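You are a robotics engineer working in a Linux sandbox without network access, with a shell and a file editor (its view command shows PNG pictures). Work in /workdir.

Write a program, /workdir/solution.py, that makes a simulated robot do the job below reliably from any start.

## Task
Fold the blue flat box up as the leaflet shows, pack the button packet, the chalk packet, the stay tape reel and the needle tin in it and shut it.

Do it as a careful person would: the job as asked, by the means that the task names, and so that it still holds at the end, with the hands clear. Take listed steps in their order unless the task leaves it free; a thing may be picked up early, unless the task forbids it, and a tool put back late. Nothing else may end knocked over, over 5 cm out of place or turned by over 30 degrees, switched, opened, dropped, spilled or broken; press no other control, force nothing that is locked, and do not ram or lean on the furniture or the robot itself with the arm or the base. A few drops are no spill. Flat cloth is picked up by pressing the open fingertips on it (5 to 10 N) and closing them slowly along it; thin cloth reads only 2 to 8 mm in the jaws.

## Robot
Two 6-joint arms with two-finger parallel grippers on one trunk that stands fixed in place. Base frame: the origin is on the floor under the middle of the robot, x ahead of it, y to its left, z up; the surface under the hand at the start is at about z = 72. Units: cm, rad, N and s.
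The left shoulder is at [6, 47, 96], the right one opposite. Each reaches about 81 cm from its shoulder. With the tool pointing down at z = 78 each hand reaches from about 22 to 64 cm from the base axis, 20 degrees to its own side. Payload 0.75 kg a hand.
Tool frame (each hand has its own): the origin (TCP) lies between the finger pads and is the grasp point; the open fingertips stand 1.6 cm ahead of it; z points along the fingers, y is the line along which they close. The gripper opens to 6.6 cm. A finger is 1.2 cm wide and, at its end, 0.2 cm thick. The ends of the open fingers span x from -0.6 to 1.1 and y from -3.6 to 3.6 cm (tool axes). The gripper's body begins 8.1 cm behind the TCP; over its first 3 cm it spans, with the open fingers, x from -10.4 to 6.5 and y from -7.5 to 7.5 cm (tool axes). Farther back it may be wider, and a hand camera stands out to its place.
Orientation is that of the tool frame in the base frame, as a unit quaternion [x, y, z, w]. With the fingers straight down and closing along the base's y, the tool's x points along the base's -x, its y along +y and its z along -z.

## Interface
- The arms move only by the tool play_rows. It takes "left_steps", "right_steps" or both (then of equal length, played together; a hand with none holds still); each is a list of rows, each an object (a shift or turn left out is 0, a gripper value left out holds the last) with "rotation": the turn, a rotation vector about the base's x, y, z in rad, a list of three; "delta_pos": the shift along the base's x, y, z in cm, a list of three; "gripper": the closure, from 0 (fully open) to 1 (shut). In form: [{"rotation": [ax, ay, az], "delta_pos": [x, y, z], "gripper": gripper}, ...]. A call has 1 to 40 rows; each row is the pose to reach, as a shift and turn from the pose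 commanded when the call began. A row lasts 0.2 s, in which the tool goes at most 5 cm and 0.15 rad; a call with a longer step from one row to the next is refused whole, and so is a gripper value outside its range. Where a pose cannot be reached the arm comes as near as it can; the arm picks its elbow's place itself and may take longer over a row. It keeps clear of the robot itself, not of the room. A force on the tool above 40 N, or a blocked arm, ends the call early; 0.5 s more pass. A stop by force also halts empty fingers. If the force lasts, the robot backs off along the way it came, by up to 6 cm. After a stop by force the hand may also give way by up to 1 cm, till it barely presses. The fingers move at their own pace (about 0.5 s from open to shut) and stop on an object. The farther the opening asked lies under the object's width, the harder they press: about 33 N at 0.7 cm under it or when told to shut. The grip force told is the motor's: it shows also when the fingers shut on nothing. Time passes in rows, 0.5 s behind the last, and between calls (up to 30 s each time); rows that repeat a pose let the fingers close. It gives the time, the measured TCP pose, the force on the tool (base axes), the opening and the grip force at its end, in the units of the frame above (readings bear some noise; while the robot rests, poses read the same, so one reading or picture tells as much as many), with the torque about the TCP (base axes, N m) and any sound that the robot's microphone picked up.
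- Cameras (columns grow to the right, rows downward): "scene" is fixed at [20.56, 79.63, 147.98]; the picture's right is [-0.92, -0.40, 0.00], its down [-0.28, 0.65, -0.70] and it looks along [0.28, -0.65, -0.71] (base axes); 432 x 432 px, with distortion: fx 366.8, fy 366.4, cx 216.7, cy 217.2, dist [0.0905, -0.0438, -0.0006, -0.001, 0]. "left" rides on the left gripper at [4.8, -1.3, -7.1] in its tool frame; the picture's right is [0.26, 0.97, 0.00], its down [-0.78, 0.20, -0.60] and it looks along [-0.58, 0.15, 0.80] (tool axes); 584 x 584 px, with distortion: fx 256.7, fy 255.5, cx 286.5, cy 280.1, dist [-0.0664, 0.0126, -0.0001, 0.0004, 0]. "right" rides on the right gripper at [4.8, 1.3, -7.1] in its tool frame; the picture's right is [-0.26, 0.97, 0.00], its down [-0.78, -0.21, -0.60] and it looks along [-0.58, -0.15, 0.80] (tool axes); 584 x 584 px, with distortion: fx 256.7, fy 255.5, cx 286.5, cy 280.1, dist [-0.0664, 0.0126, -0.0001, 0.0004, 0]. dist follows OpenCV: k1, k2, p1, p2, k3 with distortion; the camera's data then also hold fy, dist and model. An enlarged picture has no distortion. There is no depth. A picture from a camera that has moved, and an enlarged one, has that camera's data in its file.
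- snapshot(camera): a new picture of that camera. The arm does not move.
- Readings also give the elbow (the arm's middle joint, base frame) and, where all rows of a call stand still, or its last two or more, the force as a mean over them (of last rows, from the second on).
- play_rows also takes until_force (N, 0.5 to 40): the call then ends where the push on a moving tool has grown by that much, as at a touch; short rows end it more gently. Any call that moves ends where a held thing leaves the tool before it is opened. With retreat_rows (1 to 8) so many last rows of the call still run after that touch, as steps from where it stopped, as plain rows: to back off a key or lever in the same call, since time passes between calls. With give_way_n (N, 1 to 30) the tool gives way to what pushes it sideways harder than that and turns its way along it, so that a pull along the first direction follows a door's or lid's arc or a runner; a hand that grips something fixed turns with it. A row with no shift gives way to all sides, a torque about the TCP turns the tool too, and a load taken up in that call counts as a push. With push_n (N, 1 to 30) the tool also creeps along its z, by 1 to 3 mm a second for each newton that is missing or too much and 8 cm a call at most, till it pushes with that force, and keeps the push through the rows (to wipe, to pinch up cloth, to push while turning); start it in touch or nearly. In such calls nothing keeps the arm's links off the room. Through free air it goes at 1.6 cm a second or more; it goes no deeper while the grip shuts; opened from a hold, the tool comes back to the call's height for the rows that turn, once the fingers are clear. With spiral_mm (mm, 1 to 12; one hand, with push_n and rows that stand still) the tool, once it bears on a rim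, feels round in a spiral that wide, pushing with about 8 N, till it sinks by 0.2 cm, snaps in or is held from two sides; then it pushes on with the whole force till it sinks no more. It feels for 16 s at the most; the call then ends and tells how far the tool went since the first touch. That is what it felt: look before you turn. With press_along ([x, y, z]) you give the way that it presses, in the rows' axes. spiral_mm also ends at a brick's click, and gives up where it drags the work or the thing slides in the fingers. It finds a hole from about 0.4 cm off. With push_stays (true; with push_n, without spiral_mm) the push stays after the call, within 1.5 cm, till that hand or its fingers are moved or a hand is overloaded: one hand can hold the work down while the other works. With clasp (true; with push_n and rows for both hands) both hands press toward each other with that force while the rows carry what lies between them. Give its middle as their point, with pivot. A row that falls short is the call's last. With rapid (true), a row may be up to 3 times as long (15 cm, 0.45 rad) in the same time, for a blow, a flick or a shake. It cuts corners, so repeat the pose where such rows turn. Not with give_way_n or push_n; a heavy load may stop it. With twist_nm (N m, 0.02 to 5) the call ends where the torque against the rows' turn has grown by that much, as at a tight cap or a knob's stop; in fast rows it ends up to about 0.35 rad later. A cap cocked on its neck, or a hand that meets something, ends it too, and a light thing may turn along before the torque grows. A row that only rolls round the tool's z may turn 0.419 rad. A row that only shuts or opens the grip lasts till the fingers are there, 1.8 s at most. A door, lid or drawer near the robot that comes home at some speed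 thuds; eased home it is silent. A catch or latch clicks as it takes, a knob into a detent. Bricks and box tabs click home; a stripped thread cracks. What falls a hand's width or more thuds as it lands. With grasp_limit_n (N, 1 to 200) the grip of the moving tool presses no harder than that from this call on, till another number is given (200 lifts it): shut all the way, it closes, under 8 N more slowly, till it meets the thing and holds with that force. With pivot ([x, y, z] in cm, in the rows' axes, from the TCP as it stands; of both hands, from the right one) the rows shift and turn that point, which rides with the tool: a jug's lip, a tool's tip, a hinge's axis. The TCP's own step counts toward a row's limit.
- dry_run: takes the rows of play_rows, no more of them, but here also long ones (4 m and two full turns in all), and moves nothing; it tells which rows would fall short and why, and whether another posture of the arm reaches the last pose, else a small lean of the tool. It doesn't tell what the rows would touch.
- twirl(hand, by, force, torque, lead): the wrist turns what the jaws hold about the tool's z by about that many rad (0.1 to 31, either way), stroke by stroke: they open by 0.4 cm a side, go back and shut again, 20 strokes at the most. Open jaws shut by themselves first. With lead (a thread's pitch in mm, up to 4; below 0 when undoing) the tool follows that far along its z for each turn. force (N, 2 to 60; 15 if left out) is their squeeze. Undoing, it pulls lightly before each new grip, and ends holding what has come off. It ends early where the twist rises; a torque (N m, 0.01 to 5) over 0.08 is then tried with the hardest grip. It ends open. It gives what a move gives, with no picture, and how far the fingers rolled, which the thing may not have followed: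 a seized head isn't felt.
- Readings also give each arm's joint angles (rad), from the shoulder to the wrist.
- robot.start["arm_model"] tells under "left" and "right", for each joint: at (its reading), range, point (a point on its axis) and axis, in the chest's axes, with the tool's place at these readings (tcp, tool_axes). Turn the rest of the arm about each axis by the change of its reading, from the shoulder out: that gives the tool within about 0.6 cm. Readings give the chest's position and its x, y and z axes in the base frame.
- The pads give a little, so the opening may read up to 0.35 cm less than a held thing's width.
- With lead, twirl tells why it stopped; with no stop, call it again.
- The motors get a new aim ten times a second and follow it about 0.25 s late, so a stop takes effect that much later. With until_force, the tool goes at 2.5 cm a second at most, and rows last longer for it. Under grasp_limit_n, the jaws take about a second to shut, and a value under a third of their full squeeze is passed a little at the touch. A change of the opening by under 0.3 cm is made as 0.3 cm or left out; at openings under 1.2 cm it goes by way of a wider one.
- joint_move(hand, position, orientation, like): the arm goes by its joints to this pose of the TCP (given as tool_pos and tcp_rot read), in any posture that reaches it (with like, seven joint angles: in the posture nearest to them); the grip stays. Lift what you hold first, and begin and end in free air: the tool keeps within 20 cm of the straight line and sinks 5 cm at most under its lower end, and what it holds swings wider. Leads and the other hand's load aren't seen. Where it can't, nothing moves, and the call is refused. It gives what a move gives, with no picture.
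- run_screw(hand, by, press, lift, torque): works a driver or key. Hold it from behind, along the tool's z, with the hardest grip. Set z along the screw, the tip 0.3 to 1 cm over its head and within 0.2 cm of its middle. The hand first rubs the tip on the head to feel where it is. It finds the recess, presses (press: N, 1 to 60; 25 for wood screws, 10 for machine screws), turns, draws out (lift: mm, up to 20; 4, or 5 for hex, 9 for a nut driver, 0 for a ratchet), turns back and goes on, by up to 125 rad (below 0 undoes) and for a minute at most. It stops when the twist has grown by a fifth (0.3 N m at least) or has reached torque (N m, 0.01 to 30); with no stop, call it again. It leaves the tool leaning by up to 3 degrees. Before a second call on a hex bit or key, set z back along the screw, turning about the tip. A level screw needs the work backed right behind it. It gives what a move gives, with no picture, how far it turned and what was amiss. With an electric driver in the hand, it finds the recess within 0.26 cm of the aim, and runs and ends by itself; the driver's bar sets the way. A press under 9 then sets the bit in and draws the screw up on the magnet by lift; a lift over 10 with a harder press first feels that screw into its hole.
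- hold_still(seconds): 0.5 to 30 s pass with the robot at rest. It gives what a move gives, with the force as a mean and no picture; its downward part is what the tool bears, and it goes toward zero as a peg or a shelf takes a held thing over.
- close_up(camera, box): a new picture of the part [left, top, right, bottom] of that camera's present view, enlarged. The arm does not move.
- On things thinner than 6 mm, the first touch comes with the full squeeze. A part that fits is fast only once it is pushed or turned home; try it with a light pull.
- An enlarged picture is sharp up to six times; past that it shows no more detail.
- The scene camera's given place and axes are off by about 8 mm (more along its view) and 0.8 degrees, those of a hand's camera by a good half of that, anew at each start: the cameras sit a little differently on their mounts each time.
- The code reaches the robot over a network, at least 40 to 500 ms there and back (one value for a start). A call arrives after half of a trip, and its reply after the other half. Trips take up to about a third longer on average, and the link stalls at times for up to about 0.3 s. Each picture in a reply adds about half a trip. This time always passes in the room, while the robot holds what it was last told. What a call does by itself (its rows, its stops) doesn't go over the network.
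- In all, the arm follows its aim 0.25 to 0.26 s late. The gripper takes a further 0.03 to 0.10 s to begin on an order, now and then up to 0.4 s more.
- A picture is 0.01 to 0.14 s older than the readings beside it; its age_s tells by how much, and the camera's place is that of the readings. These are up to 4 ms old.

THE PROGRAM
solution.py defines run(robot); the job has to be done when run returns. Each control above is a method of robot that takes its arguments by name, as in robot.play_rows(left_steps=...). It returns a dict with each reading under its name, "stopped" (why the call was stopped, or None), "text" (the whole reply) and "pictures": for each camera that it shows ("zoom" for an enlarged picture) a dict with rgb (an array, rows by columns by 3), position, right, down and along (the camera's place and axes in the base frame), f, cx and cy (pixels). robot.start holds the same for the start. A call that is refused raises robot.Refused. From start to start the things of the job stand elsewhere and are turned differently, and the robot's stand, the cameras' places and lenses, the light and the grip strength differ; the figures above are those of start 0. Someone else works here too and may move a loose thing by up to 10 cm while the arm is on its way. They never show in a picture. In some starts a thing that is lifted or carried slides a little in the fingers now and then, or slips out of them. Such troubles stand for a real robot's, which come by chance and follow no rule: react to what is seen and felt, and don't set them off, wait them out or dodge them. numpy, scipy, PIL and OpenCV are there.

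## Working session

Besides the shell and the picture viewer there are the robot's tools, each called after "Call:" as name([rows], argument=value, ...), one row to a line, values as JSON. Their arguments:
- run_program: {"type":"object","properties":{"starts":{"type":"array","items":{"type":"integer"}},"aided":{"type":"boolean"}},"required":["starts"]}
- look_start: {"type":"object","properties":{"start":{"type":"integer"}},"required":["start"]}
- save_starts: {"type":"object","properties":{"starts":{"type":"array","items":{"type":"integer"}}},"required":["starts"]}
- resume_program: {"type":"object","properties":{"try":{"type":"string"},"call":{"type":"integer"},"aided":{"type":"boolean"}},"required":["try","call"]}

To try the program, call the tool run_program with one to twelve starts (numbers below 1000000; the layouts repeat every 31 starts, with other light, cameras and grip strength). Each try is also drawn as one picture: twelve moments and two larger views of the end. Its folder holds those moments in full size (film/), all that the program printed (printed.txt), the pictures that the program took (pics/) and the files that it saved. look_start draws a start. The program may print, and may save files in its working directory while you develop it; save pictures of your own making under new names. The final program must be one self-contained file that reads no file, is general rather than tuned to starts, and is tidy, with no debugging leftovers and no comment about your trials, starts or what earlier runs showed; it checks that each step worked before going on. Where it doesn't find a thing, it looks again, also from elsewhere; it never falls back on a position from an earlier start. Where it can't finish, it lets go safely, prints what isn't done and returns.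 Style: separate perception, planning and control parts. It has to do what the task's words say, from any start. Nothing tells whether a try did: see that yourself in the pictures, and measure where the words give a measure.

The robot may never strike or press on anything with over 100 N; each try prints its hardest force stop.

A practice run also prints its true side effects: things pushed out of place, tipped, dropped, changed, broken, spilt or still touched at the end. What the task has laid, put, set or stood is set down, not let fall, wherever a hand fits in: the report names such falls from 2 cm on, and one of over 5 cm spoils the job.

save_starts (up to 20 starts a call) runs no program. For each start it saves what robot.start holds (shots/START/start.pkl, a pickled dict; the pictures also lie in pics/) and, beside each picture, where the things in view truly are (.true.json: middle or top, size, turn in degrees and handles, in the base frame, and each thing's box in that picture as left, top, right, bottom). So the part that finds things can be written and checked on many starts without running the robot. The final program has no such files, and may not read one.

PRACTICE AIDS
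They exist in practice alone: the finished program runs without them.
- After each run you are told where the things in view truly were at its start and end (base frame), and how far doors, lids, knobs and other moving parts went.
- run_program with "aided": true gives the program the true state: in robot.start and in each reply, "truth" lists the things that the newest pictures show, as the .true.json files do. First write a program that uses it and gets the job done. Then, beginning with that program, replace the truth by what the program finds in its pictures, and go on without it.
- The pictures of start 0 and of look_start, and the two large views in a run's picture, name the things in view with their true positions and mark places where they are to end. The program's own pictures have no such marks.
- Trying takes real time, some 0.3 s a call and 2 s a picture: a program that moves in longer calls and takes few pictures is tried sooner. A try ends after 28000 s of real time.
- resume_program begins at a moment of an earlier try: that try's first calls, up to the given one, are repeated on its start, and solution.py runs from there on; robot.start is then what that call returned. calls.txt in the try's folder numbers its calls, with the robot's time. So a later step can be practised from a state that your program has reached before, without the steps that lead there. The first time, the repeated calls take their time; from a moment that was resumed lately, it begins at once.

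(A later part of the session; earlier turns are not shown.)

View /workdir/tmp/scenes.png

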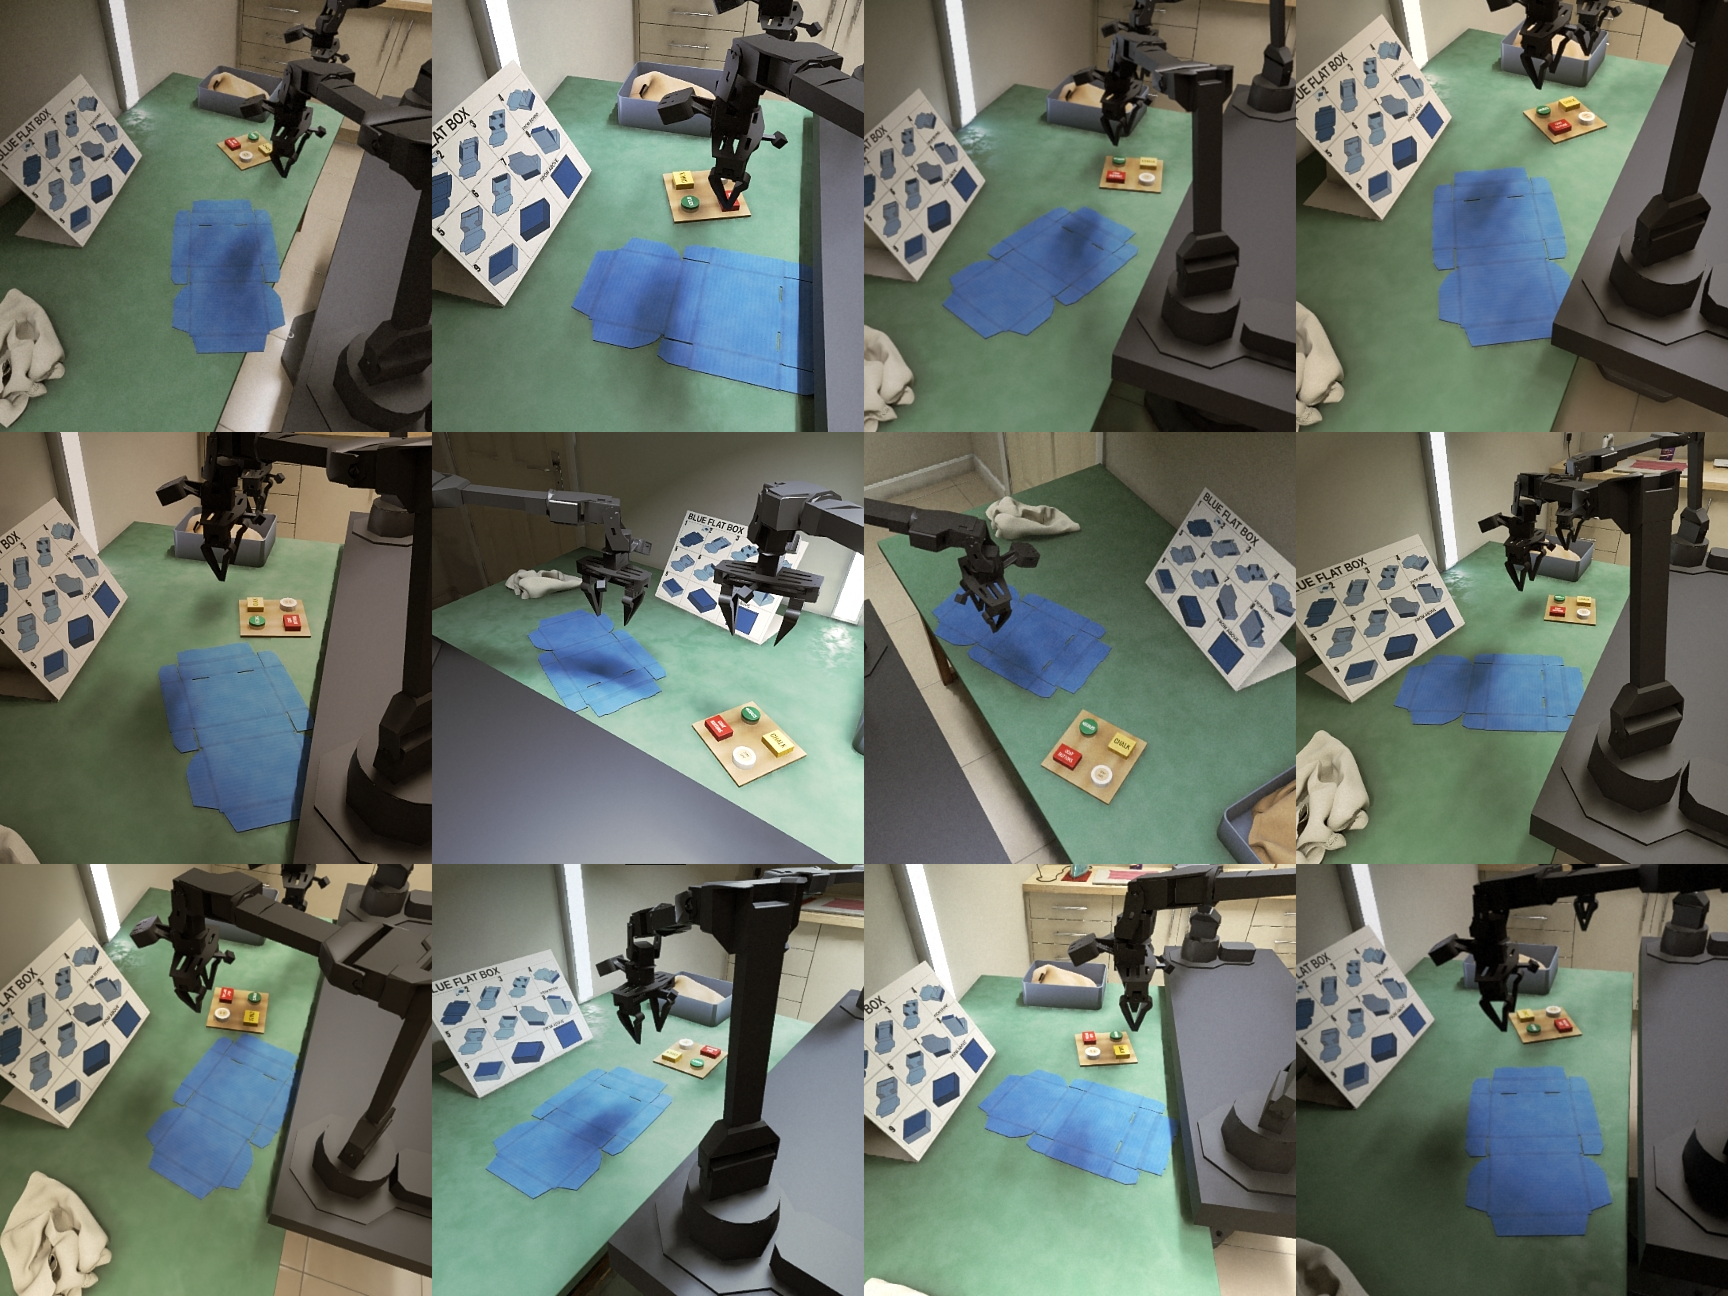

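```bash
cd /workdir; cat > tmp/geo.py <<'EOF'
import pickle, json, numpy as np
np.set_printoptions(precision=2,suppress=True)
acc={}
for s in range(20):
    T={}
    for c in ('scene','left','right'):
        j=json.load(open(f'shots/{s}/pics/000_{c}.true.json'))
        for t in j['things']: T[t['name']]=t
    b=T['blue flat box']; y=np.radians(b['yaw']); c=np.array(b['centre'])
    R=np.array([[np.cos(y),-np.sin(y),0],[np.sin(y),np.cos(y),0],[0,0,1]])
    for n,t in T.items():
        if 'pivot' in t:
            acc.setdefault(n,[]).append(np.r_[R.T@(np.array(t['centre'])-c),R.T@(np.array(t['pivot'])-c),R.T@np.array(t['axis']),R.T@(np.array(t['handles'][0])-c) if 'handles' in t else [0,0,0]])
        else: acc.setdefault(n+' size',[]).append(np.array(t['size']))
    print(s,[(n,T[n]['centre'],T[n]['yaw']) for n in T if 'blue' not in n and 'board' not in n], [n for n in T if 'blue' not in n and 'board' in n])
for n,v in acc.items(): print(n,len(v),np.mean(v,0),np.std(v,0).max())
d=pickle.load(open('shots/0/start.pkl','rb'))
print(json.dumps(d['arm_model'],default=lambda x:x.tolist()))
for s in range(20):
    d=pickle.load(open(f'shots/{s}/start.pkl','rb'))
    print(s,d['left_tool_pos'],d['right_tool_pos'],d['chest position'],d['arm_model']['left']['joints'][0]['point'] if 'joints' in d['arm_model']['left'] else '')
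EOF
python3 tmp/geo.py
```

```text
0 [('button packet', [59.9, -22.7, 73.6], 144.0), ('chalk packet', [47.9, -24.5, 73.6], 144.0), ('stay tape reel', [53.0, -17.6, 73.6], 144.0), ('needle tin', [54.8, -29.6, 73.6], 144.0)] ['trimmings board']
1 [('button packet', [34.9, -15.9, 73.6], -68.0), ('chalk packet', [46.1, -20.7, 73.6], -68.0), ('stay tape reel', [38.1, -23.9, 73.6], -68.0), ('needle tin', [42.9, -12.7, 73.6], -68.0)] []
2 [('button packet', [40.3, -6.9, 73.6], -166.0), ('chalk packet', [33.9, -17.3, 73.6], -166.0), ('stay tape reel', [31.9, -8.9, 73.6], -166.0), ('needle tin', [42.3, -15.3, 73.6], -166.0)] ['trimmings board']
3 [('button packet', [39.2, -2.7, 73.6], -127.0), ('chalk packet', [40.8, -14.7, 73.6], -127.0), ('stay tape reel', [34.0, -9.5, 73.6], -127.0), ('needle tin', [46.0, -7.9, 73.6], -127.0)] ['trimmings board']
4 [('button packet', [26.9, -7.4, 73.6], -75.0), ('chalk packet', [37.4, -13.4, 73.6], -75.0), ('stay tape reel', [29.2, -15.7, 73.6], -75.0), ('needle tin', [35.2, -5.1, 73.6], -75.0)] ['trimmings board']
5 [('button packet', [38.5, -17.8, 73.6], -119.0), ('chalk packet', [41.8, -29.6, 73.6], -119.0), ('stay tape reel', [34.3, -25.3, 73.6], -119.0), ('needle tin', [46.0, -22.1, 73.6], -119.0)] ['trimmings board']
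6 [('button packet', [38.9, 1.6, 73.6], -64.0), ('chalk packet', [50.4, -2.4, 73.6], -64.0), ('stay tape reel', [42.6, -6.1, 73.6], -64.0), ('needle tin', [46.6, 5.4, 73.6], -64.0)] ['trimmings board']
7 [('button packet', [38.6, -11.1, 73.6], -164.0), ('chalk packet', [32.7, -21.7, 73.6], -164.0), ('stay tape reel', [30.3, -13.5, 73.6], -164.0), ('needle tin', [40.9, -19.4, 73.6], -164.0)] ['trimmings board']
8 [('button packet', [44.7, -3.1, 73.6], 98.0), ('chalk packet', [34.9, 4.2, 73.6], 98.0), ('stay tape reel', [43.4, 5.4, 73.6], 98.0), ('needle tin', [36.1, -4.3, 73.6], 98.0)] ['trimmings board']
9 [('button packet', [41.4, -10.0, 73.6], 4.0), ('chalk packet', [49.4, -0.9, 73.6], 4.0), ('stay tape reel', [50.0, -9.5, 73.6], 4.0), ('needle tin', [40.8, -1.4, 73.6], 4.0)] ['trimmings board']
10 [('button packet', [42.1, -0.9, 73.6], 104.0), ('chalk packet', [31.7, 5.5, 73.6], 104.0), ('stay tape reel', [40.1, 7.5, 73.6], 104.0), ('needle tin', [33.7, -2.9, 73.6], 104.0)] ['trimmings board']
11 [('button packet', [37.4, -11.0, 73.6], -63.0), ('chalk packet', [49.0, -14.7, 73.6], -63.0), ('stay tape reel', [41.4, -18.7, 73.6], -63.0), ('needle tin', [45.1, -7.1, 73.6], -63.0)] []
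12 [('button packet', [26.9, 8.6, 73.6], -101.0), ('chalk packet', [33.7, -1.4, 73.6], -101.0), ('stay tape reel', [25.3, 0.2, 73.6], -101.0), ('needle tin', [35.3, 7.0, 73.6], -101.0)] ['trimmings board']
13 [('button packet', [42.3, -9.8, 73.6], 154.0), ('chalk packet', [30.8, -13.8, 73.6], 154.0), ('stay tape reel', [34.6, -6.1, 73.6], 154.0), ('needle tin', [38.5, -17.6, 73.6], 154.0)] ['trimmings board']
14 [('button packet', [39.3, 0.2, 73.6], -177.0), ('chalk packet', [31.2, -8.9, 73.6], -177.0), ('stay tape reel', [30.7, -0.3, 73.6], -177.0), ('needle tin', [39.8, -8.4, 73.6], -177.0)] ['trimmings board']
15 [('button packet', [42.3, -16.4, 73.6], 172.0), ('chalk packet', [32.6, -23.8, 73.6], 172.0), ('stay tape reel', [33.8, -15.3, 73.6], 172.0), ('needle tin', [41.1, -25.0, 73.6], 172.0)] ['trimmings board']
16 [('button packet', [40.2, -26.2, 73.6], 87.0), ('chalk packet', [32.0, -17.1, 73.6], 87.0), ('stay tape reel', [40.6, -17.6, 73.6], 87.0), ('needle tin', [31.6, -25.7, 73.6], 87.0)] ['trimmings board']Traceback (most recent call last):
  File "/workdir/tmp/geo.py", line 14, in <module>
    else: acc.setdefault(n+' size',[]).append(np.array(t['size']))
                                                       ~^^^^^^^^
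KeyError: 'size'
```

```bash
cd /workdir; sed -i "s/np.array(t\['size'\])/np.array(t.get('size',[0,0,0]))/; /print(s,\[(n,T/d" tmp/geo.py; python3 tmp/geo.py; python3 -c "
import json
for c in ('scene','left','right'):
  for t in json.load(open('shots/17/pics/000_%s.true.json'%c))['things']:
    if 'size' not in t and 'pivot' not in t: print(t)
"
```

```text
blue flat box size 20 [18.3 14.8  0.3] 5.329070518200751e-15
button packet size 20 [5.2 3.8 1.7] 1.3322676295501878e-15
blue flat box inside size 20 [15.6 11.1] 3.552713678800501e-15
chalk packet size 20 [4.8 4.2 1.7] 8.881784197001252e-16
stay tape reel size 20 [4.4 4.4 1.7] 2.220446049250313e-16
needle tin size 20 [4.1 4.1 1.7] 2.220446049250313e-16
blue flat box left side 18 [-11.5   -0.04   0.    -9.15  -0.03   0.    -0.     1.     0.     0.
   0.     0.  ] 0.07371928586378323
blue flat box left front ear 14 [-11.47 -10.04   0.   -11.52  -7.12   0.    -1.    -0.     0.   -10.48
 -12.32   0.  ] 0.07556121110394276
blue flat box left back ear 13 [-11.52   9.68   0.   -11.6    7.03   0.     1.     0.     0.   -10.55
  11.68   0.  ] 0.07334544492451718
blue flat box front wall 20 [ 0.04 -9.79  0.    0.03 -7.43  0.   -1.   -0.    0.    0.    0.    0.  ] 0.06896145285200662
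blue flat box back wall 19 [-0.01  9.78  0.   -0.02  7.4   0.    1.    0.    0.    0.    0.    0.  ] 0.060312716122013436
blue flat box wall top 20 [  0.05 -12.47   0.     0.05 -12.12   0.    -1.    -0.     0.     0.
   0.     0.  ] 0.08236323577846197
blue flat box inner wall 15 [  0.07 -15.11   0.     0.07 -12.79   0.    -1.    -0.     0.     0.09
 -16.61   0.  ] 0.08369982670347118
blue flat box left lid wing 5 [-10.53  19.25   0.    -8.75  18.99   0.    -0.     1.     0.   -11.87
  20.32   0.  ] 0.13040316713820316
trimmings board size 17 [17.  17.   0.8] 1.1102230246251565e-16
blue flat box lid 10 [-0.03 19.01  0.   -0.04 12.09  0.    1.    0.    0.    0.    0.    0.  ] 0.10205833637043613
blue flat box right back ear 10 [11.48  9.73  0.   11.57  7.1   0.    1.    0.    0.   11.06 11.74  0.  ] 0.09026188207026704
blue flat box right side 15 [11.52  0.04  0.    9.15  0.01  0.    0.   -1.    0.    0.    0.    0.  ] 0.07063688632125957
blue flat box right lid wing 6 [10.44 19.37  0.    8.64 19.07  0.    0.   -1.    0.   11.73 20.43  0.  ] 0.08049191788087529
blue flat box right front ear 15 [ 11.55  -9.95   0.    11.62  -7.04   0.    -1.    -0.     0.    11.14
 -12.22   0.  ] 0.07282284712593932
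blue flat box lid flap 1 [-0.27 27.83  0.   -0.22 25.83  0.    1.    0.01  0.   -0.25 29.    0.  ] 0.0
work basket size 1 [29. 22.  9.] 0.0
beige shorts size 1 [0. 0. 0.] 0.0
{"left": {"at": [0.89954, 0.27524, 0.0, 1.45264, 0.0014, 1.43379, 0.89623], "range": [[-3.05433, 3.05433], [-1.81514, 1.22173], [0.0, 0.0], [0.03491, 3.10669], [-3.05433, 3.05433], [-1.8326, 2.19911], [-3.05433, 3.05433]], "point": [[6.0, 47.0, -4.8], [6.0, 47.0, 0.0], [6.0, 47.0, 0.0], [14.64, 36.13, 27.25], [26.92, 20.66, 24.12], [33.07, 12.93, 22.56], [32.93, 13.08, 12.09]], "axis": [[0.0, 0.0, -1.0], [0.783, 0.622, 0.0], [0.0, 0.0, 0.0], [0.783, 0.622, 0.0], [-0.6143, 0.7734, 0.1564], [0.7829, 0.6222, -0.0013], [0.0135, -0.0149, 0.9998]], "slides": [false, false, false, false, false, false, false], "tcp": [32.8, 13.22, 2.59], "tool_axes": [[-0.9999, 0.0022, 0.0127], [0.0024, 0.9999, 0.0148], [-0.0127, 0.0149, -0.9998]]}, "right": {"at": [0.70232, 0.11729, 0.0, 1.60099, 0.00105, 1.44443, 0.69726], "range": [[-3.05433, 3.05433], [-1.81514, 1.22173], [0.0, 0.0], [0.03491, 3.10669], [-3.05433, 3.05433], [-1.8326, 2.19911], [-3.05433, 3.05433]], "point": [[6.0, -47.0, -4.81], [6.0, -47.0, 0.0], [6.0, -47.0, 0.0], [13.19, -40.91, 29.1], [28.3, -28.13, 26.16], [35.85, -21.74, 24.69], [35.67, -21.88, 14.22]], "axis": [[0.0, 0.0, 1.0], [-0.646, 0.7634, 0.0], [0.0, 0.0, 0.0], [-0.646, 0.7634, 0.0], [0.7551, 0.639, -0.1469], [-0.6459, 0.7634, 0.001], [-0.0168, -0.0129, -0.9998]], "slides": [false, false, false, false, false, false, false], "tcp": [35.52, -22.0, 4.72], "tool_axes": [[-0.9999, -0.004, 0.0161], [-0.0042, 0.9999, -0.0129], [-0.016, -0.0129, -0.9998]]}}
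0 [32.79, 13.24, 98.59] [35.55, -21.99, 100.73] [-0.0, 0.02, 96.0] 
1 [34.05, 9.33, 97.93] [31.31, -16.46, 103.84] [-0.01, 0.0, 95.98] 
2 [32.95, 12.73, 98.85] [37.75, -17.71, 99.63] [-0.02, 0.01, 95.99] 
3 [35.43, 22.21, 101.44] [34.59, -6.2, 95.94] [-0.0, 0.01, 95.99] 
4 [37.2, 19.04, 100.72] [38.81, -15.12, 97.56] [-0.0, -0.01, 95.99] 
5 [34.64, 6.68, 95.76] [35.54, -21.86, 102.3] [0.0, 0.01, 96.0] 
6 [34.62, 23.46, 100.93] [37.56, -64.39, 94.17] [0.0, 0.01, 96.0] 
7 [38.31, 16.58, 98.0] [38.66, -15.47, 96.22] [-0.02, -0.0, 95.99] 
8 [40.69, 30.04, 102.81] [28.75, 0.02, 103.8] [-0.0, 0.0, 96.0] 
9 [37.02, 26.74, 97.25] [28.27, -5.28, 101.4] [0.01, 0.01, 95.99] 
10 [30.71, 35.12, 101.92] [28.56, 1.36, 92.23] [-0.01, -0.0, 96.01] 
11 [43.61, 29.3, 97.51] [33.68, -10.16, 103.22] [0.01, 0.01, 96.02] 
12 [27.16, 39.87, 95.36] [28.62, 0.5, 92.27] [0.01, -0.01, 96.01] 
13 [36.57, 20.27, 99.71] [27.95, -6.93, 103.18] [-0.0, 0.0, 96.0] 
14 [41.53, 40.06, 102.98] [35.07, -1.34, 97.86] [-0.02, -0.01, 96.01] 
15 [41.18, 6.35, 94.76] [45.78, -30.69, 98.6] [0.01, -0.0, 95.99] 
16 [34.21, 8.84, 100.48] [35.51, -21.94, 98.77] [-0.01, -0.0, 95.99] 
17 [32.93, 12.83, 104.28] [38.34, -16.27, 95.06] [-0.01, -0.02, 96.02] 
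18 [41.61, 23.06, 96.3] [37.86, -17.47, 97.74] [-0.01, -0.0, 96.01] 
19 [38.31, 16.61, 98.07] [31.58, -15.88, 105.3] [-0.0, -0.0, 95.99] 
{'name': 'beige shorts', 'centre': [61.6, -37.3, 75.7], 'corners': [[46.7, -33.6, 72.6], [49.2, -45.5, 72.7], [72.1, -42.8, 72.5], [69.0, -28.1, 75.8]], 'top_z': 83.9, 'own_corners': [[62.6, -32.8, 72.5], [49.6, -33.7, 72.5], [49.8, -44.1, 73.0], [64.6, -46.7, 72.6]], 'lies_open': 0.18, 'neck': [54.0, -39.4, 72.5], 'box': [215, 95, 270, 130]}
{'name': 'beige shorts', 'centre': [61.6, -37.3, 75.7], 'corners': [[46.7, -33.6, 72.6], [49.2, -45.5, 72.7], [72.1, -42.8, 72.5], [69.0, -28.1, 75.8]], 'top_z': 83.9, 'own_corners': [[62.6, -32.8, 72.5], [49.6, -33.7, 72.5], [49.8, -44.1, 73.0], [64.6, -46.7, 72.6]], 'lies_open': 0.18, 'neck': [54.0, -39.4, 72.5], 'box': [-23, 306, 18, 343]}
{'name': 'beige shorts', 'centre': [61.6, -37.3, 75.7], 'corners': [[46.7, -33.6, 72.6], [49.2, -45.5, 72.7], [72.1, -42.8, 72.5], [69.0, -28.1, 75.8]], 'top_z': 83.9, 'own_corners': [[62.6, -32.8, 72.5], [49.6, -33.7, 72.5], [49.8, -44.1, 73.0], [64.6, -46.7, 72.6]], 'lies_open': 0.18, 'neck': [54.0, -39.4, 72.5], 'box': [115, 275, 258, 408]}
```

```bash
cd /workdir
cat > solution.py <<'EOF'
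import time, numpy as np
from scipy.spatial.transform import Rotation as Rot
def show(r):
    print({k:v for k,v in r.items() if k not in('pictures','truth','text','arm_model')}, list(r.get('pictures',{}).keys()))
def run(robot):
    t=time.time()
    r=robot.play_rows(left_steps=[{"delta_pos":[2*i/2,1.2*i,-1*i]} for i in range(1,7)])
    print(time.time()-t); print(r['text']); show(r)
    print([x['name'] for x in r['truth']])
    t=time.time()
    r=robot.play_rows(left_steps=[{"gripper":1.0}]*4)
    print(time.time()-t); print(r['text'])
    t=time.time()
    r=robot.hold_still(seconds=0.5)
    print(time.time()-t); print(r['text']); print(list(r.keys()))
    t=time.time()
    r=robot.snapshot(camera='left')
    print(time.time()-t); print(r['text']); print(list(r.keys()))
    t=time.time()
    r=robot.dry_run(left_steps=[{"delta_pos":[0,0,-10]},{"delta_pos":[0,-30,-10]},{"delta_pos":[60,-30,-10]}])
    print(time.time()-t); print(r['text']); print(list(r.keys()))
    r=robot.play_rows(left_steps=[{"delta_pos":[0,0,-1*i]} for i in range(1,25)],until_force=6)
    print(time.time()-t); print(r['text'])
    r=robot.play_rows(left_steps=[{"delta_pos":[0,0,0]}]*3)
    print(time.time()-t); print(r['text'])
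    r=robot.play_rows(left_steps=[{"delta_pos":[0,0,2]}]*3)
    print(time.time()-t); print(r['text'])
    print(robot._answer, robot._n)
EOF
```

```text
(no output)
```

Call:
run_program(starts=[0], aided=true)

```text
start 0: the program ran to its end; ended at 16 s after 8 calls; force stops 0; side effects: none; picture: runs/003_start0/film.png
truly, at the start (base frame, cm): blue flat box middle [44.5, 19.8, 72.1], turned 26.0 degrees; button packet middle [59.9, -22.7, 73.6], turned 144.0 degrees; blue flat box inside top [44.5, 19.9, 72.3], turned 26.0 degrees; chalk packet middle [47.9, -24.5, 73.6], turned 144.0 degrees; stay tape reel middle [53.0, -17.6, 73.6], turned 144.0 degrees; needle tin middle [54.8, -29.6, 73.6], turned 144.0 degrees; blue flat box left side middle [34.2, 14.7, 72.1], turned to 0.0 degrees (shut 90.0, open 0.0); blue flat box left front ear middle [38.6, 5.7, 72.1], turned to -0.0 degrees (shut 90.0, open 0.0); blue flat box left back ear middle [29.9, 23.4, 72.1], turned to 0.0 degrees (shut 90.0, open 0.0); blue flat box front wall middle [48.9, 11.0, 72.1], turned to -0.0 degrees (shut 90.0, open 0.0); blue flat box back wall middle [40.2, 28.5, 72.1], turned to -0.0 degrees (shut 90.0, open 0.0); blue flat box wall top middle [50.0, 8.6, 72.1], turned to -0.0 degrees (shut 90.0, open 0.0); blue flat box inner wall middle [51.2, 6.2, 72.1], turned to -0.0 degrees (shut 90.0, open 0.0); blue flat box left lid wing middle [26.6, 32.5, 72.1], turned to 0.0 degrees (shut 90.0, open 0.0); trimmings board middle [53.9, -23.6, 72.4], turned 144.0 degrees; blue flat box lid middle [36.1, 36.8, 72.1], turned to -0.0 degrees (shut 90.0, open 0.0)
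truly, at the end (base frame, cm): blue flat box middle [44.5, 19.8, 72.2], turned 26.0 degrees; button packet middle [59.9, -22.7, 73.6], turned 144.0 degrees; blue flat box inside top [44.4, 19.9, 72.3], turned 26.0 degrees; chalk packet middle [47.9, -24.5, 73.6], turned 144.0 degrees; stay tape reel middle [53.0, -17.6, 73.6], turned 144.0 degrees; needle tin middle [54.8, -29.6, 73.6], turned 144.0 degrees; blue flat box left side middle [34.2, 14.7, 72.2], turned to 0.0 degrees (shut 90.0, open 0.0); blue flat box back wall middle [40.2, 28.5, 72.2], turned to -0.0 degrees (shut 90.0, open 0.0); blue flat box left back ear middle [29.9, 23.4, 72.2], turned to 0.0 degrees (shut 90.0, open 0.0); blue flat box front wall middle [48.9, 11.0, 72.1], turned to 0.0 degrees (shut 90.0, open 0.0); blue flat box left front ear middle [38.6, 5.7, 72.2], turned to 0.0 degrees (shut 90.0, open 0.0); blue flat box lid middle [36.1, 36.8, 72.1], turned to 0.0 degrees (shut 90.0, open 0.0); blue flat box left lid wing middle [26.6, 32.5, 72.1], turned to 0.0 degrees (shut 90.0, open 0.0); blue flat box wall top middle [50.0, 8.6, 72.2], turned to 0.0 degrees (shut 90.0, open 0.0); blue flat box right side middle [54.9, 24.9, 72.2], turned to 0.0 degrees (shut 90.0, open 0.0); blue flat box right back ear middle [50.5, 33.6, 72.2], turned to 0.0 degrees (shut 90.0, open 0.0)
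truly, parts that move: blue flat box left side turns from 90 (shut) to 0 (open) degrees: 0 at the start, 0 to 0 on the way, 0 at the end; blue flat box left front ear turns from 90 (shut) to 0 (open) degrees: -0 at the start, -0 to -0 on the way, 0 at the end; blue flat box left back ear turns from 90 (shut) to 0 (open) degrees: 0 at the start, 0 to 0 on the way, 0 at the end; blue flat box front wall turns from 90 (shut) to 0 (open) degrees: -0 at the start, -0 to -0 on the way, 0 at the end; blue flat box back wall turns from 90 (shut) to 0 (open) degrees: -0 at the start, -0 to -0 on the way, -0 at the end; blue flat box wall top turns from 90 (shut) to 0 (open) degrees: -0 at the start, -0 to -0 on the way, 0 at the end; blue flat box inner wall turns from 90 (shut) to 0 (open) degrees: -0 at the start, -0 to -0 on the way, -0 at the end; blue flat box left lid wing turns from 90 (shut) to 0 (open) degrees: 0 at the start, 0 to 0 on the way, 0 at the end
 0.677]
left_elbow: [23.51, 32.71, 116.59]
right_tool_pos: [35.53, -22.0, 100.73]
right_tcp_rot: [-0.002, 1.0, -0.006, -0.009]
right_wrist_force: [-0.8, 0.2, -0.2]
right_wrist_torque: [-0.01, -0.06, -0.04]
right_grip_width: 6.6
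right_grip_force: 0.1
right_joint angles: [0.702, 0.119, 0.0, 1.6, 0.003, 1.445, 0.696]
right_elbow: [13.2, -40.9, 125.11]
left joints allow a turn about the tool's z of: [3.665, -2.269]
chest position: [-0.0, 0.02, 96.0]
chest axes: [[1.0, 0.0, 0.0], [0.0, 1.0, 0.0], [0.0, 0.0, 1.0]]
stopped in row 21 (left hand): the force on the tool changed by as much as was asked; the commanded pose now lies on the row's line, as far along as the tool got
8.628287076950073
clock: 14.8
left_tool_pos: [38.55, 20.37, 73.88]
left_tcp_rot: [0.004, 1.0, 0.004, -0.004]
left_wrist_force: [0.3, -1.7, 0.3]
left_mean force: [-0.42, -0.2, 0.38]
left_wrist_torque: [-0.04, -0.05, 0.03]
left_grip_width: 0.0
left_grip_force: 26.1
left_joint angles: [0.686, 0.639, 0.0, 1.791, 0.002, 0.724, 0.677]
left_elbow: [23.51, 32.71, 116.59]
right_tool_pos: [35.53, -22.0, 100.72]
right_tcp_rot: [-0.002, 1.0, -0.006, -0.01]
right_wrist_force: [-0.4, 0.2, -0.2]
right_mean force: [-0.7, -0.1, -0.05]
right_wrist_torque: [0.03, -0.05, -0.03]
right_grip_width: 6.6
right_grip_force: 0.1
right_joint angles: [0.702, 0.119, 0.0, 1.6, 0.003, 1.445, 0.696]
right_elbow: [13.2, -40.9, 125.11]
left joints allow a turn about the tool's z of: [3.665, -2.269]
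chest position: [-0.0, 0.02, 96.0]
chest axes: [[1.0, 0.0, 0.0], [0.0, 1.0, 0.0], [0.0, 0.0, 1.0]]
9.972385883331299
clock: 16.0
left_tool_pos: [38.37, 20.53, 75.22]
left_tcp_rot: [0.003, 1.0, 0.008, -0.011]
left_wrist_force: [2.1, -1.7, -3.8]
left_mean force: [1.28, -1.22, -3.21]
left_wrist_torque: [-0.04, -0.08, 0.01]
left_grip_width: 0.0
left_grip_force: 25.3
left_joint angles: [0.684, 0.607, 0.0, 1.791, 0.002, 0.771, 0.677]
left_elbow: [22.99, 33.11, 117.2]
right_tool_pos: [35.53, -22.0, 100.72]
right_tcp_rot: [-0.002, 1.0, -0.006, -0.01]
right_wrist_force: [-0.3, -0.3, 0.6]
right_mean force: [-0.38, -0.09, 0.06]
right_wrist_torque: [0.03, -0.03, -0.05]
right_grip_width: 6.6
right_grip_force: 0.0
right_joint angles: [0.702, 0.119, 0.0, 1.6, 0.003, 1.445, 0.696]
right_elbow: [13.2, -40.9, 125.11]
left joints allow a turn about the tool's z of: [3.665, -2.269]
chest position: [-0.0, 0.02, 96.0]
chest axes: [[1.0, 0.0, 0.0], [0.0, 1.0, 0.0], [0.0, 0.0, 1.0]]
<bound method Robot._answer of <__main__.Robot object at 0x7f3d171b4980>> 9
```

```bash
cd /workdir; cut -c1-420 runs/003_start0/printed.txt | grep -v '^right_\|chest' | head -90; cat runs/003_start0/calls.txt | cut -c1-200; ls runs/003_start0/pics
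```

```text
1.2542095184326172
clock: 1.8
left_tool_pos: [38.7, 20.22, 93.13]
left_tcp_rot: [0.001, 1.0, 0.002, -0.001]
left_wrist_force: [0.9, -0.6, 1.7]
left_wrist_torque: [0.05, 0.05, 0.04]
left_grip_width: 6.6
left_grip_force: 0.0
left_joint angles: [0.686, 0.283, 0.0, 1.63, 0.0, 1.234, 0.684]
left_elbow: [16.9, 38.1, 123.2]
left joints allow a turn about the tool's z of: [3.665, -2.269]
{'stopped': None, 'clock': 1.8, 'left_tool_pos': [38.7, 20.22, 93.13], 'left_tcp_rot': [0.001, 1.0, 0.002, -0.001], 'left_wrist_force': [0.9, -0.6, 1.7], 'left_wrist_torque': [0.05, 0.05, 0.04], 'left_grip_width': 6.6, 'left_grip_force': 0.0, 'left_joint angles': [0.686, 0.283, 0.0, 1.63, 0.0, 1.234, 0.684], 'left_elbow': [16.9, 38.1, 123.2], 'right_tool_pos': [35.51, -21.98, 100.73], 'right_tcp_rot': [-0.002, 1.0, -
['blue flat box', 'button packet', 'blue flat box inside', 'chalk packet', 'stay tape reel', 'needle tin', 'blue flat box left side', 'blue flat box back wall', 'blue flat box left back ear', 'blue flat box front wall', 'blue flat box left front ear', 'blue flat box wall top', 'blue flat box lid', 'blue flat box right side', 'blue flat box left lid wing', 'blue flat box right back ear']
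1.1866044998168945
clock: 3.6
left_tool_pos: [38.63, 20.32, 92.89]
left_tcp_rot: [0.004, 1.0, 0.005, -0.004]
left_wrist_force: [-1.3, 1.9, 1.2]
left_mean force: [-1.6, 0.63, 0.73]
left_wrist_torque: [0.01, 0.02, 0.02]
left_grip_width: 0.0
left_grip_force: 26.1
left_joint angles: [0.686, 0.288, 0.0, 1.63, -0.002, 1.237, 0.677]
left_elbow: [17.01, 38.0, 123.11]
left joints allow a turn about the tool's z of: [3.665, -2.269]
0.7598512172698975
clock: 4.7
left_tool_pos: [38.63, 20.33, 92.88]
left_tcp_rot: [0.004, 1.0, 0.005, -0.004]
left_wrist_force: [-1.4, 0.1, 1.5]
left_mean force: [-1.14, 0.86, 0.7]
left_wrist_torque: [0.0, 0.01, 0.01]
left_grip_width: 0.0
left_grip_force: 25.7
left_joint angles: [0.686, 0.288, 0.0, 1.63, -0.002, 1.237, 0.677]
left_elbow: [17.01, 38.0, 123.11]
1.1413636207580566
taken
['stopped', 'text', 'taken', 'truth', 'pictures']
0.2170424461364746
left hand would fall short: row 2, 3 (row 2: joint 2 at its end (1 is at the shoulder); short by 6.3 cm and 0.0 rad; no clear posture reaches the last pose from here)
['stopped', 'text', 'left hand would fall short', 'truth', 'pictures']
6.80640721321106
clock: 13.6
left_tool_pos: [38.55, 20.37, 73.87]
left_tcp_rot: [0.003, 1.0, 0.003, -0.004]
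left_wrist_force: [-0.5, -0.5, 1.8]
left_wrist_torque: [-0.05, -0.07, 0.02]
left_grip_width: 0.0
left_grip_force: 25.3
left_joint angles: [0.684, 0.639, 0.0, 1.791, 0.002, 0.724, 0.677]
left_elbow: [23.51, 32.71, 116.59]
left joints allow a turn about the tool's z of: [3.665, -2.269]
stopped in row 21 (left hand): the force on the tool changed by as much as was asked; the commanded pose now lies on the row's line, as far along as the tool got
8.628287076950073
clock: 14.8
left_tool_pos: [38.55, 20.37, 73.88]
left_tcp_rot: [0.004, 1.0, 0.004, -0.004]
left_wrist_force: [0.3, -1.7, 0.3]
left_mean force: [-0.42, -0.2, 0.38]
left_wrist_torque: [-0.04, -0.05, 0.03]
left_grip_width: 0.0
left_grip_force: 26.1
left_joint angles: [0.686, 0.639, 0.0, 1.791, 0.002, 0.724, 0.677]
left_elbow: [23.51, 32.71, 116.59]
left joints allow a turn about the tool's z of: [3.665, -2.269]
9.972385883331299
clock: 16.0
left_tool_pos: [38.37, 20.53, 75.22]
left_tcp_rot: [0.003, 1.0, 0.008, -0.011]
left_wrist_force: [2.1, -1.7, -3.8]
left_mean force: [1.28, -1.22, -3.21]
left_wrist_torque: [-0.04, -0.08, 0.01]
left_grip_width: 0.0
left_grip_force: 25.3
left_joint angles: [0.684, 0.607, 0.0, 1.791, 0.002, 0.771, 0.677]
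left_elbow: [22.99, 33.11, 117.2]
left joints allow a turn about the tool's z of: [3.665, -2.269]
<bound method Robot._answer of <__main__.Robot object at 0x7f3d171b4980>> 9
1 1.8 s play_rows
2 3.6 s play_rows
3 4.7 s hold_still
4 4.7 s snapshot
5 4.8 s dry_run
6 13.6 s play_rows
7 14.8 s play_rows
8 16.0 s play_rows
000_left.json
000_left.png
000_right.json
000_right.png
000_scene.json
000_scene.png
004_left.json
004_left.png
```

```bash
mkdir -p /workdir/dev; cd /workdir; cat > dev/lab.py <<'EOF'
import time, pickle, numpy as np, cv2
from scipy.spatial.transform import Rotation as Rot
np.set_printoptions(precision=2, suppress=True, linewidth=160)
LOG=open('log.txt','w')
def log(*a):
    print(*a,file=LOG); LOG.flush()
def unit(v):
    v=np.asarray(v,float); return v/np.linalg.norm(v)
def rot(axis,ang): return Rot.from_rotvec(unit(axis)*ang).as_matrix()
def rotvec(R): return Rot.from_matrix(R).as_rotvec()
def frame(z,y):
    z=unit(z); y=np.asarray(y,float); y=unit(y-z*(y@z)); return np.column_stack([np.cross(y,z),y,z])
DOWN=frame([0,0,-1],[0,1,0])
class Lab:
    def __init__(s,robot,cmd=None):
        s.r=robot; s.last=robot.start; s.cmd={}; s.truth={}; s.n=0; s.rec=[]
        s.take(robot.start)
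        for h in('left','right'): s.cmd[h]=s.pose(h)
        if cmd: s.cmd.update(cmd)
    def take(s,r):
        if 'left_tool_pos' in r or 'right_tool_pos' in r: s.last={**s.last,**r}
        for t in r.get('truth',[]): s.truth[t['name'].replace('blue flat box','').strip() or 'box']=t
        s.fresh=[t['name'].replace('blue flat box','').strip() or 'box' for t in r.get('truth',[])]
        return r
    def pose(s,h): return np.array(s.last[h+'_tool_pos']),Rot.from_quat(s.last[h+'_tcp_rot']).as_matrix()
    def force(s,h): return np.array(s.last[h+'_wrist_force'])
    def box(s):
        b=s.truth['box']; return np.array([b['centre'][0],b['centre'][1],72.0]),rot([0,0,1],np.radians(b['yaw']))
    def angles(s):
        b=s.truth['box']
        return f"box {b['centre']} y{b['yaw']} t{b['tilt']} "+' '.join(f"{n}={s.truth[n]['now']:.0f}" for n in s.fresh if 'now' in s.truth[n] and abs(s.truth[n]['now'])>0.5)
    def path(s,ways,step=2.0,turn=0.12,hold=0,grip=None,**kw):
        """ways: {hand:[(p,R[,grip]),...]} equal-length lists"""
        rows={h:[] for h in ways}; cur={h:s.cmd[h] for h in ways}
        for k in range(len(next(iter(ways.values())))):
            n=1
            for h in ways:
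                p,R=ways[h][k][:2]
                n=max(n,np.linalg.norm(p-cur[h][0])/step,np.linalg.norm(rotvec(R@cur[h][1].T))/turn)
            n=int(np.ceil(n-1e-6))
            for h in ways:
                p,R=ways[h][k][:2]; g=ways[h][k][2] if len(ways[h][k])>2 else (grip or {}).get(h); p0,R0=cur[h]; w=rotvec(R@R0.T)
                for i in range(1,n+1): rows[h].append((p0+(p-p0)*i/n,Rot.from_rotvec(w*i/n).as_matrix()@R0,g))
                cur[h]=(np.array(p,float),R)
        for h in ways: rows[h]+=[rows[h][-1]]*hold
        N=len(next(iter(rows.values())))
        for a in range(0,N,40):
            args={}
            for h in ways:
                p0,R0=s.cmd[h]; L=[]
                for p,R,g in rows[h][a:a+40]:
                    d={'delta_pos':[float(x) for x in p-p0],'rotation':[float(x) for x in rotvec(R@R0.T)]}
                    if g is not None: d['gripper']=float(g)
                    L.append(d)
                args[h+'_steps']=L
            r=s.take(s.r.play_rows(**args,**kw)); s.n+=1
            extra=[l for l in r['text'].split('\n') if not l.startswith(('left_','right_','chest','clock','left joints','right joints'))]
            if extra: log('   !',extra)
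            if r['stopped']:
                import re
                m=re.search(r'row (\d+)',r['text']); k=a+int(m.group(1))-1 if m else a
                for h in ways:
                    pa=rows[h][k-1][0] if k>a else s.cmd[h][0]; pb=rows[h][k][0]; d=pb-pa
                    if np.linalg.norm(d)>1e-6: d=unit(d); pa=pa+d*((s.pose(h)[0]-pa)@d)
                    s.cmd[h]=(pa,rows[h][k][1])
                return r
            for h in ways: s.cmd[h]=rows[h][min(a+40,N)-1][:2]
        return r
    def go(s,h,p,R=None,g=None,**kw):
        return s.path({h:[(np.array(p,float),s.cmd[h][1] if R is None else R,g)]},**kw)
    def shift(s,h,d,**kw): return s.go(h,s.cmd[h][0]+np.array(d,float),**kw)
    def settle(s,h,p,R,n=2):
        for i in range(n):
            q,Q=s.pose(h); s.go(h,s.cmd[h][0]+0.9*(p-q),Rot.from_rotvec(0.8*rotvec(R@Q.T)).as_matrix()@s.cmd[h][1],hold=1)
    def state(s,h,tag=''):
        p,R=s.pose(h); c,Rb=s.box()
        log(f"#{s.r._n-1} {tag} {h[0]} inbox {Rb.T@(p-c)} lag {Rb.T@(s.cmd[h][0]-p)} rlag {np.degrees(rotvec(s.cmd[h][1]@R.T)).round(1)} F {Rb.T@s.force(h)} w {s.last[h+'_grip_width']} | {s.angles()}")
    def snap(s,cam,box=None):
        r=s.take(s.r.snapshot(camera=cam) if box is None else s.r.close_up(camera=cam,box=[int(v) for v in box]))
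        pic=next(iter(r['pictures'].values()))
        s.rec.append(dict(n=s.r._n-1,cam=cam,zoom=box is not None,pic={k:v for k,v in pic.items() if k!='rgb'},truth=dict(s.truth),fresh=s.fresh,read={k:v for k,v in s.last.items() if k.startswith(('left_','right_'))}))
        pickle.dump(s.rec,open('rec.pkl','wb'))
        return pic
def project(pic,P):
    d=np.atleast_2d(P)-pic['position']; z=d@pic['along']; x=d@pic['right']/z; y=d@pic['down']/z
    k=pic.get('dist')
    if k is not None:
        r2=x*x+y*y; f=1+k[0]*r2+k[1]*r2*r2
        x,y=x*f+2*k[2]*x*y+k[3]*(r2+2*x*x),y*f+k[2]*(r2+2*y*y)+2*k[3]*x*y
    return np.column_stack([pic['f']*x+pic['cx'],pic.get('fy',pic['f'])*y+pic['cy']])
EOF
cat > mk.sh <<'EOF'
#!/bin/bash
cd /workdir; cat "$@" > solution.py
EOF
chmod +x mk.sh
cat > dev/e1.py <<'EOF'
def run(robot):
    L=Lab(robot); c,Rb=L.box()
    B=lambda *v: c+Rb@np.array(v,float)
    R=rot([0,1,0],np.radians(30))@DOWN
    L.go('left',B(-3,6,34),R,hold=2,step=3); L.state('left'); L.snap('left')
    for b in ([90,60,340,310],[300,60,550,310],[90,220,340,470],[300,220,550,470]): L.snap('left',b)
    L.go('left',B(-16,0,5),rot([0,0,1],0.45)@DOWN,hold=2,step=3); L.state('left'); L.snap('left')
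    L.go('left',B(-16,0,5),g=1,hold=3,step=3); L.state('left'); L.snap('left')
    L.snap('left',[200,150,380,330])
    L.snap('scene'); L.snap('scene',[200,130,330,260])
EOF
./mk.sh dev/lab.py dev/e1.py
```

```text
(no output)
```

Call:
run_program(starts=[0], aided=true)

```text
start 0: the program ran to its end; ended at 8 s after 13 calls; force stops 0; side effects: none; picture: runs/004_start0/film.png
truly, at the start (base frame, cm): blue flat box middle [44.5, 19.8, 72.1], turned 26.0 degrees; button packet middle [59.9, -22.7, 73.6], turned 144.0 degrees; blue flat box inside top [44.5, 19.9, 72.3], turned 26.0 degrees; chalk packet middle [47.9, -24.5, 73.6], turned 144.0 degrees; stay tape reel middle [53.0, -17.6, 73.6], turned 144.0 degrees; needle tin middle [54.8, -29.6, 73.6], turned 144.0 degrees; blue flat box left side middle [34.2, 14.7, 72.1], turned to 0.0 degrees (shut 90.0, open 0.0); blue flat box left front ear middle [38.6, 5.7, 72.1], turned to -0.0 degrees (shut 90.0, open 0.0); blue flat box left back ear middle [29.9, 23.4, 72.1], turned to 0.0 degrees (shut 90.0, open 0.0); blue flat box front wall middle [48.9, 11.0, 72.1], turned to -0.0 degrees (shut 90.0, open 0.0); blue flat box back wall middle [40.2, 28.5, 72.1], turned to -0.0 degrees (shut 90.0, open 0.0); blue flat box wall top middle [50.0, 8.6, 72.1], turned to -0.0 degrees (shut 90.0, open 0.0); blue flat box inner wall middle [51.2, 6.2, 72.1], turned to -0.0 degrees (shut 90.0, open 0.0); blue flat box left lid wing middle [26.6, 32.5, 72.1], turned to 0.0 degrees (shut 90.0, open 0.0); trimmings board middle [53.9, -23.6, 72.4], turned 144.0 degrees; blue flat box lid middle [36.1, 36.8, 72.1], turned to -0.0 degrees (shut 90.0, open 0.0)
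truly, at the end (base frame, cm): blue flat box middle [44.5, 19.8, 72.1], turned 26.0 degrees; button packet middle [59.9, -22.7, 73.6], turned 144.0 degrees; blue flat box inside top [44.5, 19.9, 72.3], turned 26.0 degrees; chalk packet middle [47.9, -24.5, 73.6], turned 144.0 degrees; stay tape reel middle [53.0, -17.6, 73.6], turned 144.0 degrees; needle tin middle [54.8, -29.6, 73.6], turned 144.0 degrees; blue flat box left side middle [34.2, 14.7, 72.1], turned to 0.0 degrees (shut 90.0, open 0.0); blue flat box left back ear middle [29.9, 23.4, 72.1], turned to 0.0 degrees (shut 90.0, open 0.0); blue flat box left front ear middle [38.6, 5.7, 72.1], turned to -0.0 degrees (shut 90.0, open 0.0); blue flat box back wall middle [40.2, 28.5, 72.1], turned to -0.0 degrees (shut 90.0, open 0.0); blue flat box front wall middle [48.9, 11.0, 72.1], turned to -0.0 degrees (shut 90.0, open 0.0); blue flat box left lid wing middle [26.6, 32.5, 72.1], turned to 0.0 degrees (shut 90.0, open 0.0); blue flat box wall top middle [50.0, 8.6, 72.1], turned to -0.0 degrees (shut 90.0, open 0.0); blue flat box inner wall middle [51.2, 6.2, 72.1], turned to -0.0 degrees (shut 90.0, open 0.0); blue flat box lid middle [36.1, 36.8, 72.1], turned to -0.0 degrees (shut 90.0, open 0.0); blue flat box right side middle [54.9, 24.9, 72.1], turned to 0.0 degrees (shut 90.0, open 0.0)
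truly, parts that move: blue flat box left side turns from 90 (shut) to 0 (open) degrees: 0 at the start, 0 to 0 on the way, 0 at the end; blue flat box left front ear turns from 90 (shut) to 0 (open) degrees: -0 at the start, -0 to -0 on the way, -0 at the end; blue flat box left back ear turns from 90 (shut) to 0 (open) degrees: 0 at the start, 0 to 0 on the way, 0 at the end; blue flat box front wall turns from 90 (shut) to 0 (open) degrees: -0 at the start, -0 to -0 on the way, -0 at the end; blue flat box back wall turns from 90 (shut) to 0 (open) degrees: -0 at the start, -0 to -0 on the way, -0 at the end; blue flat box wall top turns from 90 (shut) to 0 (open) degrees: -0 at the start, -0 to -0 on the way, -0 at the end; blue flat box inner wall turns from 90 (shut) to 0 (open) degrees: -0 at the start, -0 to -0 on the way, -0 at the end; blue flat box left lid wing turns from 90 (shut) to 0 (open) degrees: 0 at the start, 0 to 0 on the way, 0 at the end
```

```bash
cd /workdir; cat > sheet.py <<'EOF'
#!/usr/bin/env python3
"""sheet.py [run-substring] [pattern...] : contact sheet of the pictures of the last (or given) run -> tmp/s.png"""
import sys,glob,os,argparse
from PIL import Image,ImageDraw
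ap=argparse.ArgumentParser(); ap.add_argument('-r',default=''); ap.add_argument('-c',type=int,default=3); ap.add_argument('-s',type=int,default=440); ap.add_argument('-o',default='tmp/s.png'); ap.add_argument('-g',type=float,default=1.0); ap.add_argument('-q',action='store_true'); ap.add_argument('pat',nargs='*')
a=ap.parse_args()
d=sorted([x for x in glob.glob('/workdir/runs/*') if a.r in os.path.basename(x)],key=lambda x:int(os.path.basename(x).split('_')[0]))[-1]
fs=[f for f in sorted(glob.glob(d+'/pics/*.png')) if not os.path.basename(f).startswith('000')]+sorted(glob.glob(d+'/v_*.png'))+sorted(glob.glob(d+'/v_*.jpg'))
if a.pat: fs=[f for f in fs if any(p in os.path.basename(f) for p in a.pat)]
if not a.q and os.path.exists(d+'/log.txt'): print(open(d+'/log.txt').read())
print(d,len(fs))
if fs:
    n=len(fs); c=min(a.c,n); W=Image.new('RGB',(c*a.s,((n+c-1)//c)*a.s))
    for i,f in enumerate(fs):
        im=Image.open(f).convert('RGB').resize((a.s,a.s),Image.LANCZOS)
        if a.g!=1: im=im.point(lambda v:255*(v/255)**a.g)
        ImageDraw.Draw(im).text((3,3),os.path.basename(f)[:-4],fill=(255,255,0)); W.paste(im,((i%c)*a.s,(i//c)*a.s))
    W.save('/workdir/'+a.o)
EOF
chmod +x sheet.py; ls runs/004_start0; ./sheet.py -s 400 -g 0.8
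```

```text
calls.txt
film
film.png
log.txt
pics
printed.txt
rec.pkl
solution.py
#1  l inbox [-3.03  5.81 34.21] lag [ 0.03  0.19 -0.21] rlag [ 0.1 -0.  -0.6] F [-4.04  5.64 -3.1 ] w 6.6 | box [44.5, 19.8, 72.1] y26.0 t0 
#7  l inbox [-15.79   0.01   5.62] lag [-0.21 -0.01 -0.62] rlag [0.3 0.7 0.1] F [ 0.72 -0.57  2.7 ] w 6.6 | box [44.5, 19.8, 72.1] y26.0 t0 
#9  l inbox [-15.78   0.11   5.5 ] lag [-0.22 -0.11 -0.5 ] rlag [ 0.2  0.7 -0.2] F [0.43 1.57 1.3 ] w 0.0 | box [44.5, 19.8, 72.1] y26.0 t0 

/workdir/runs/004_start0 10
```

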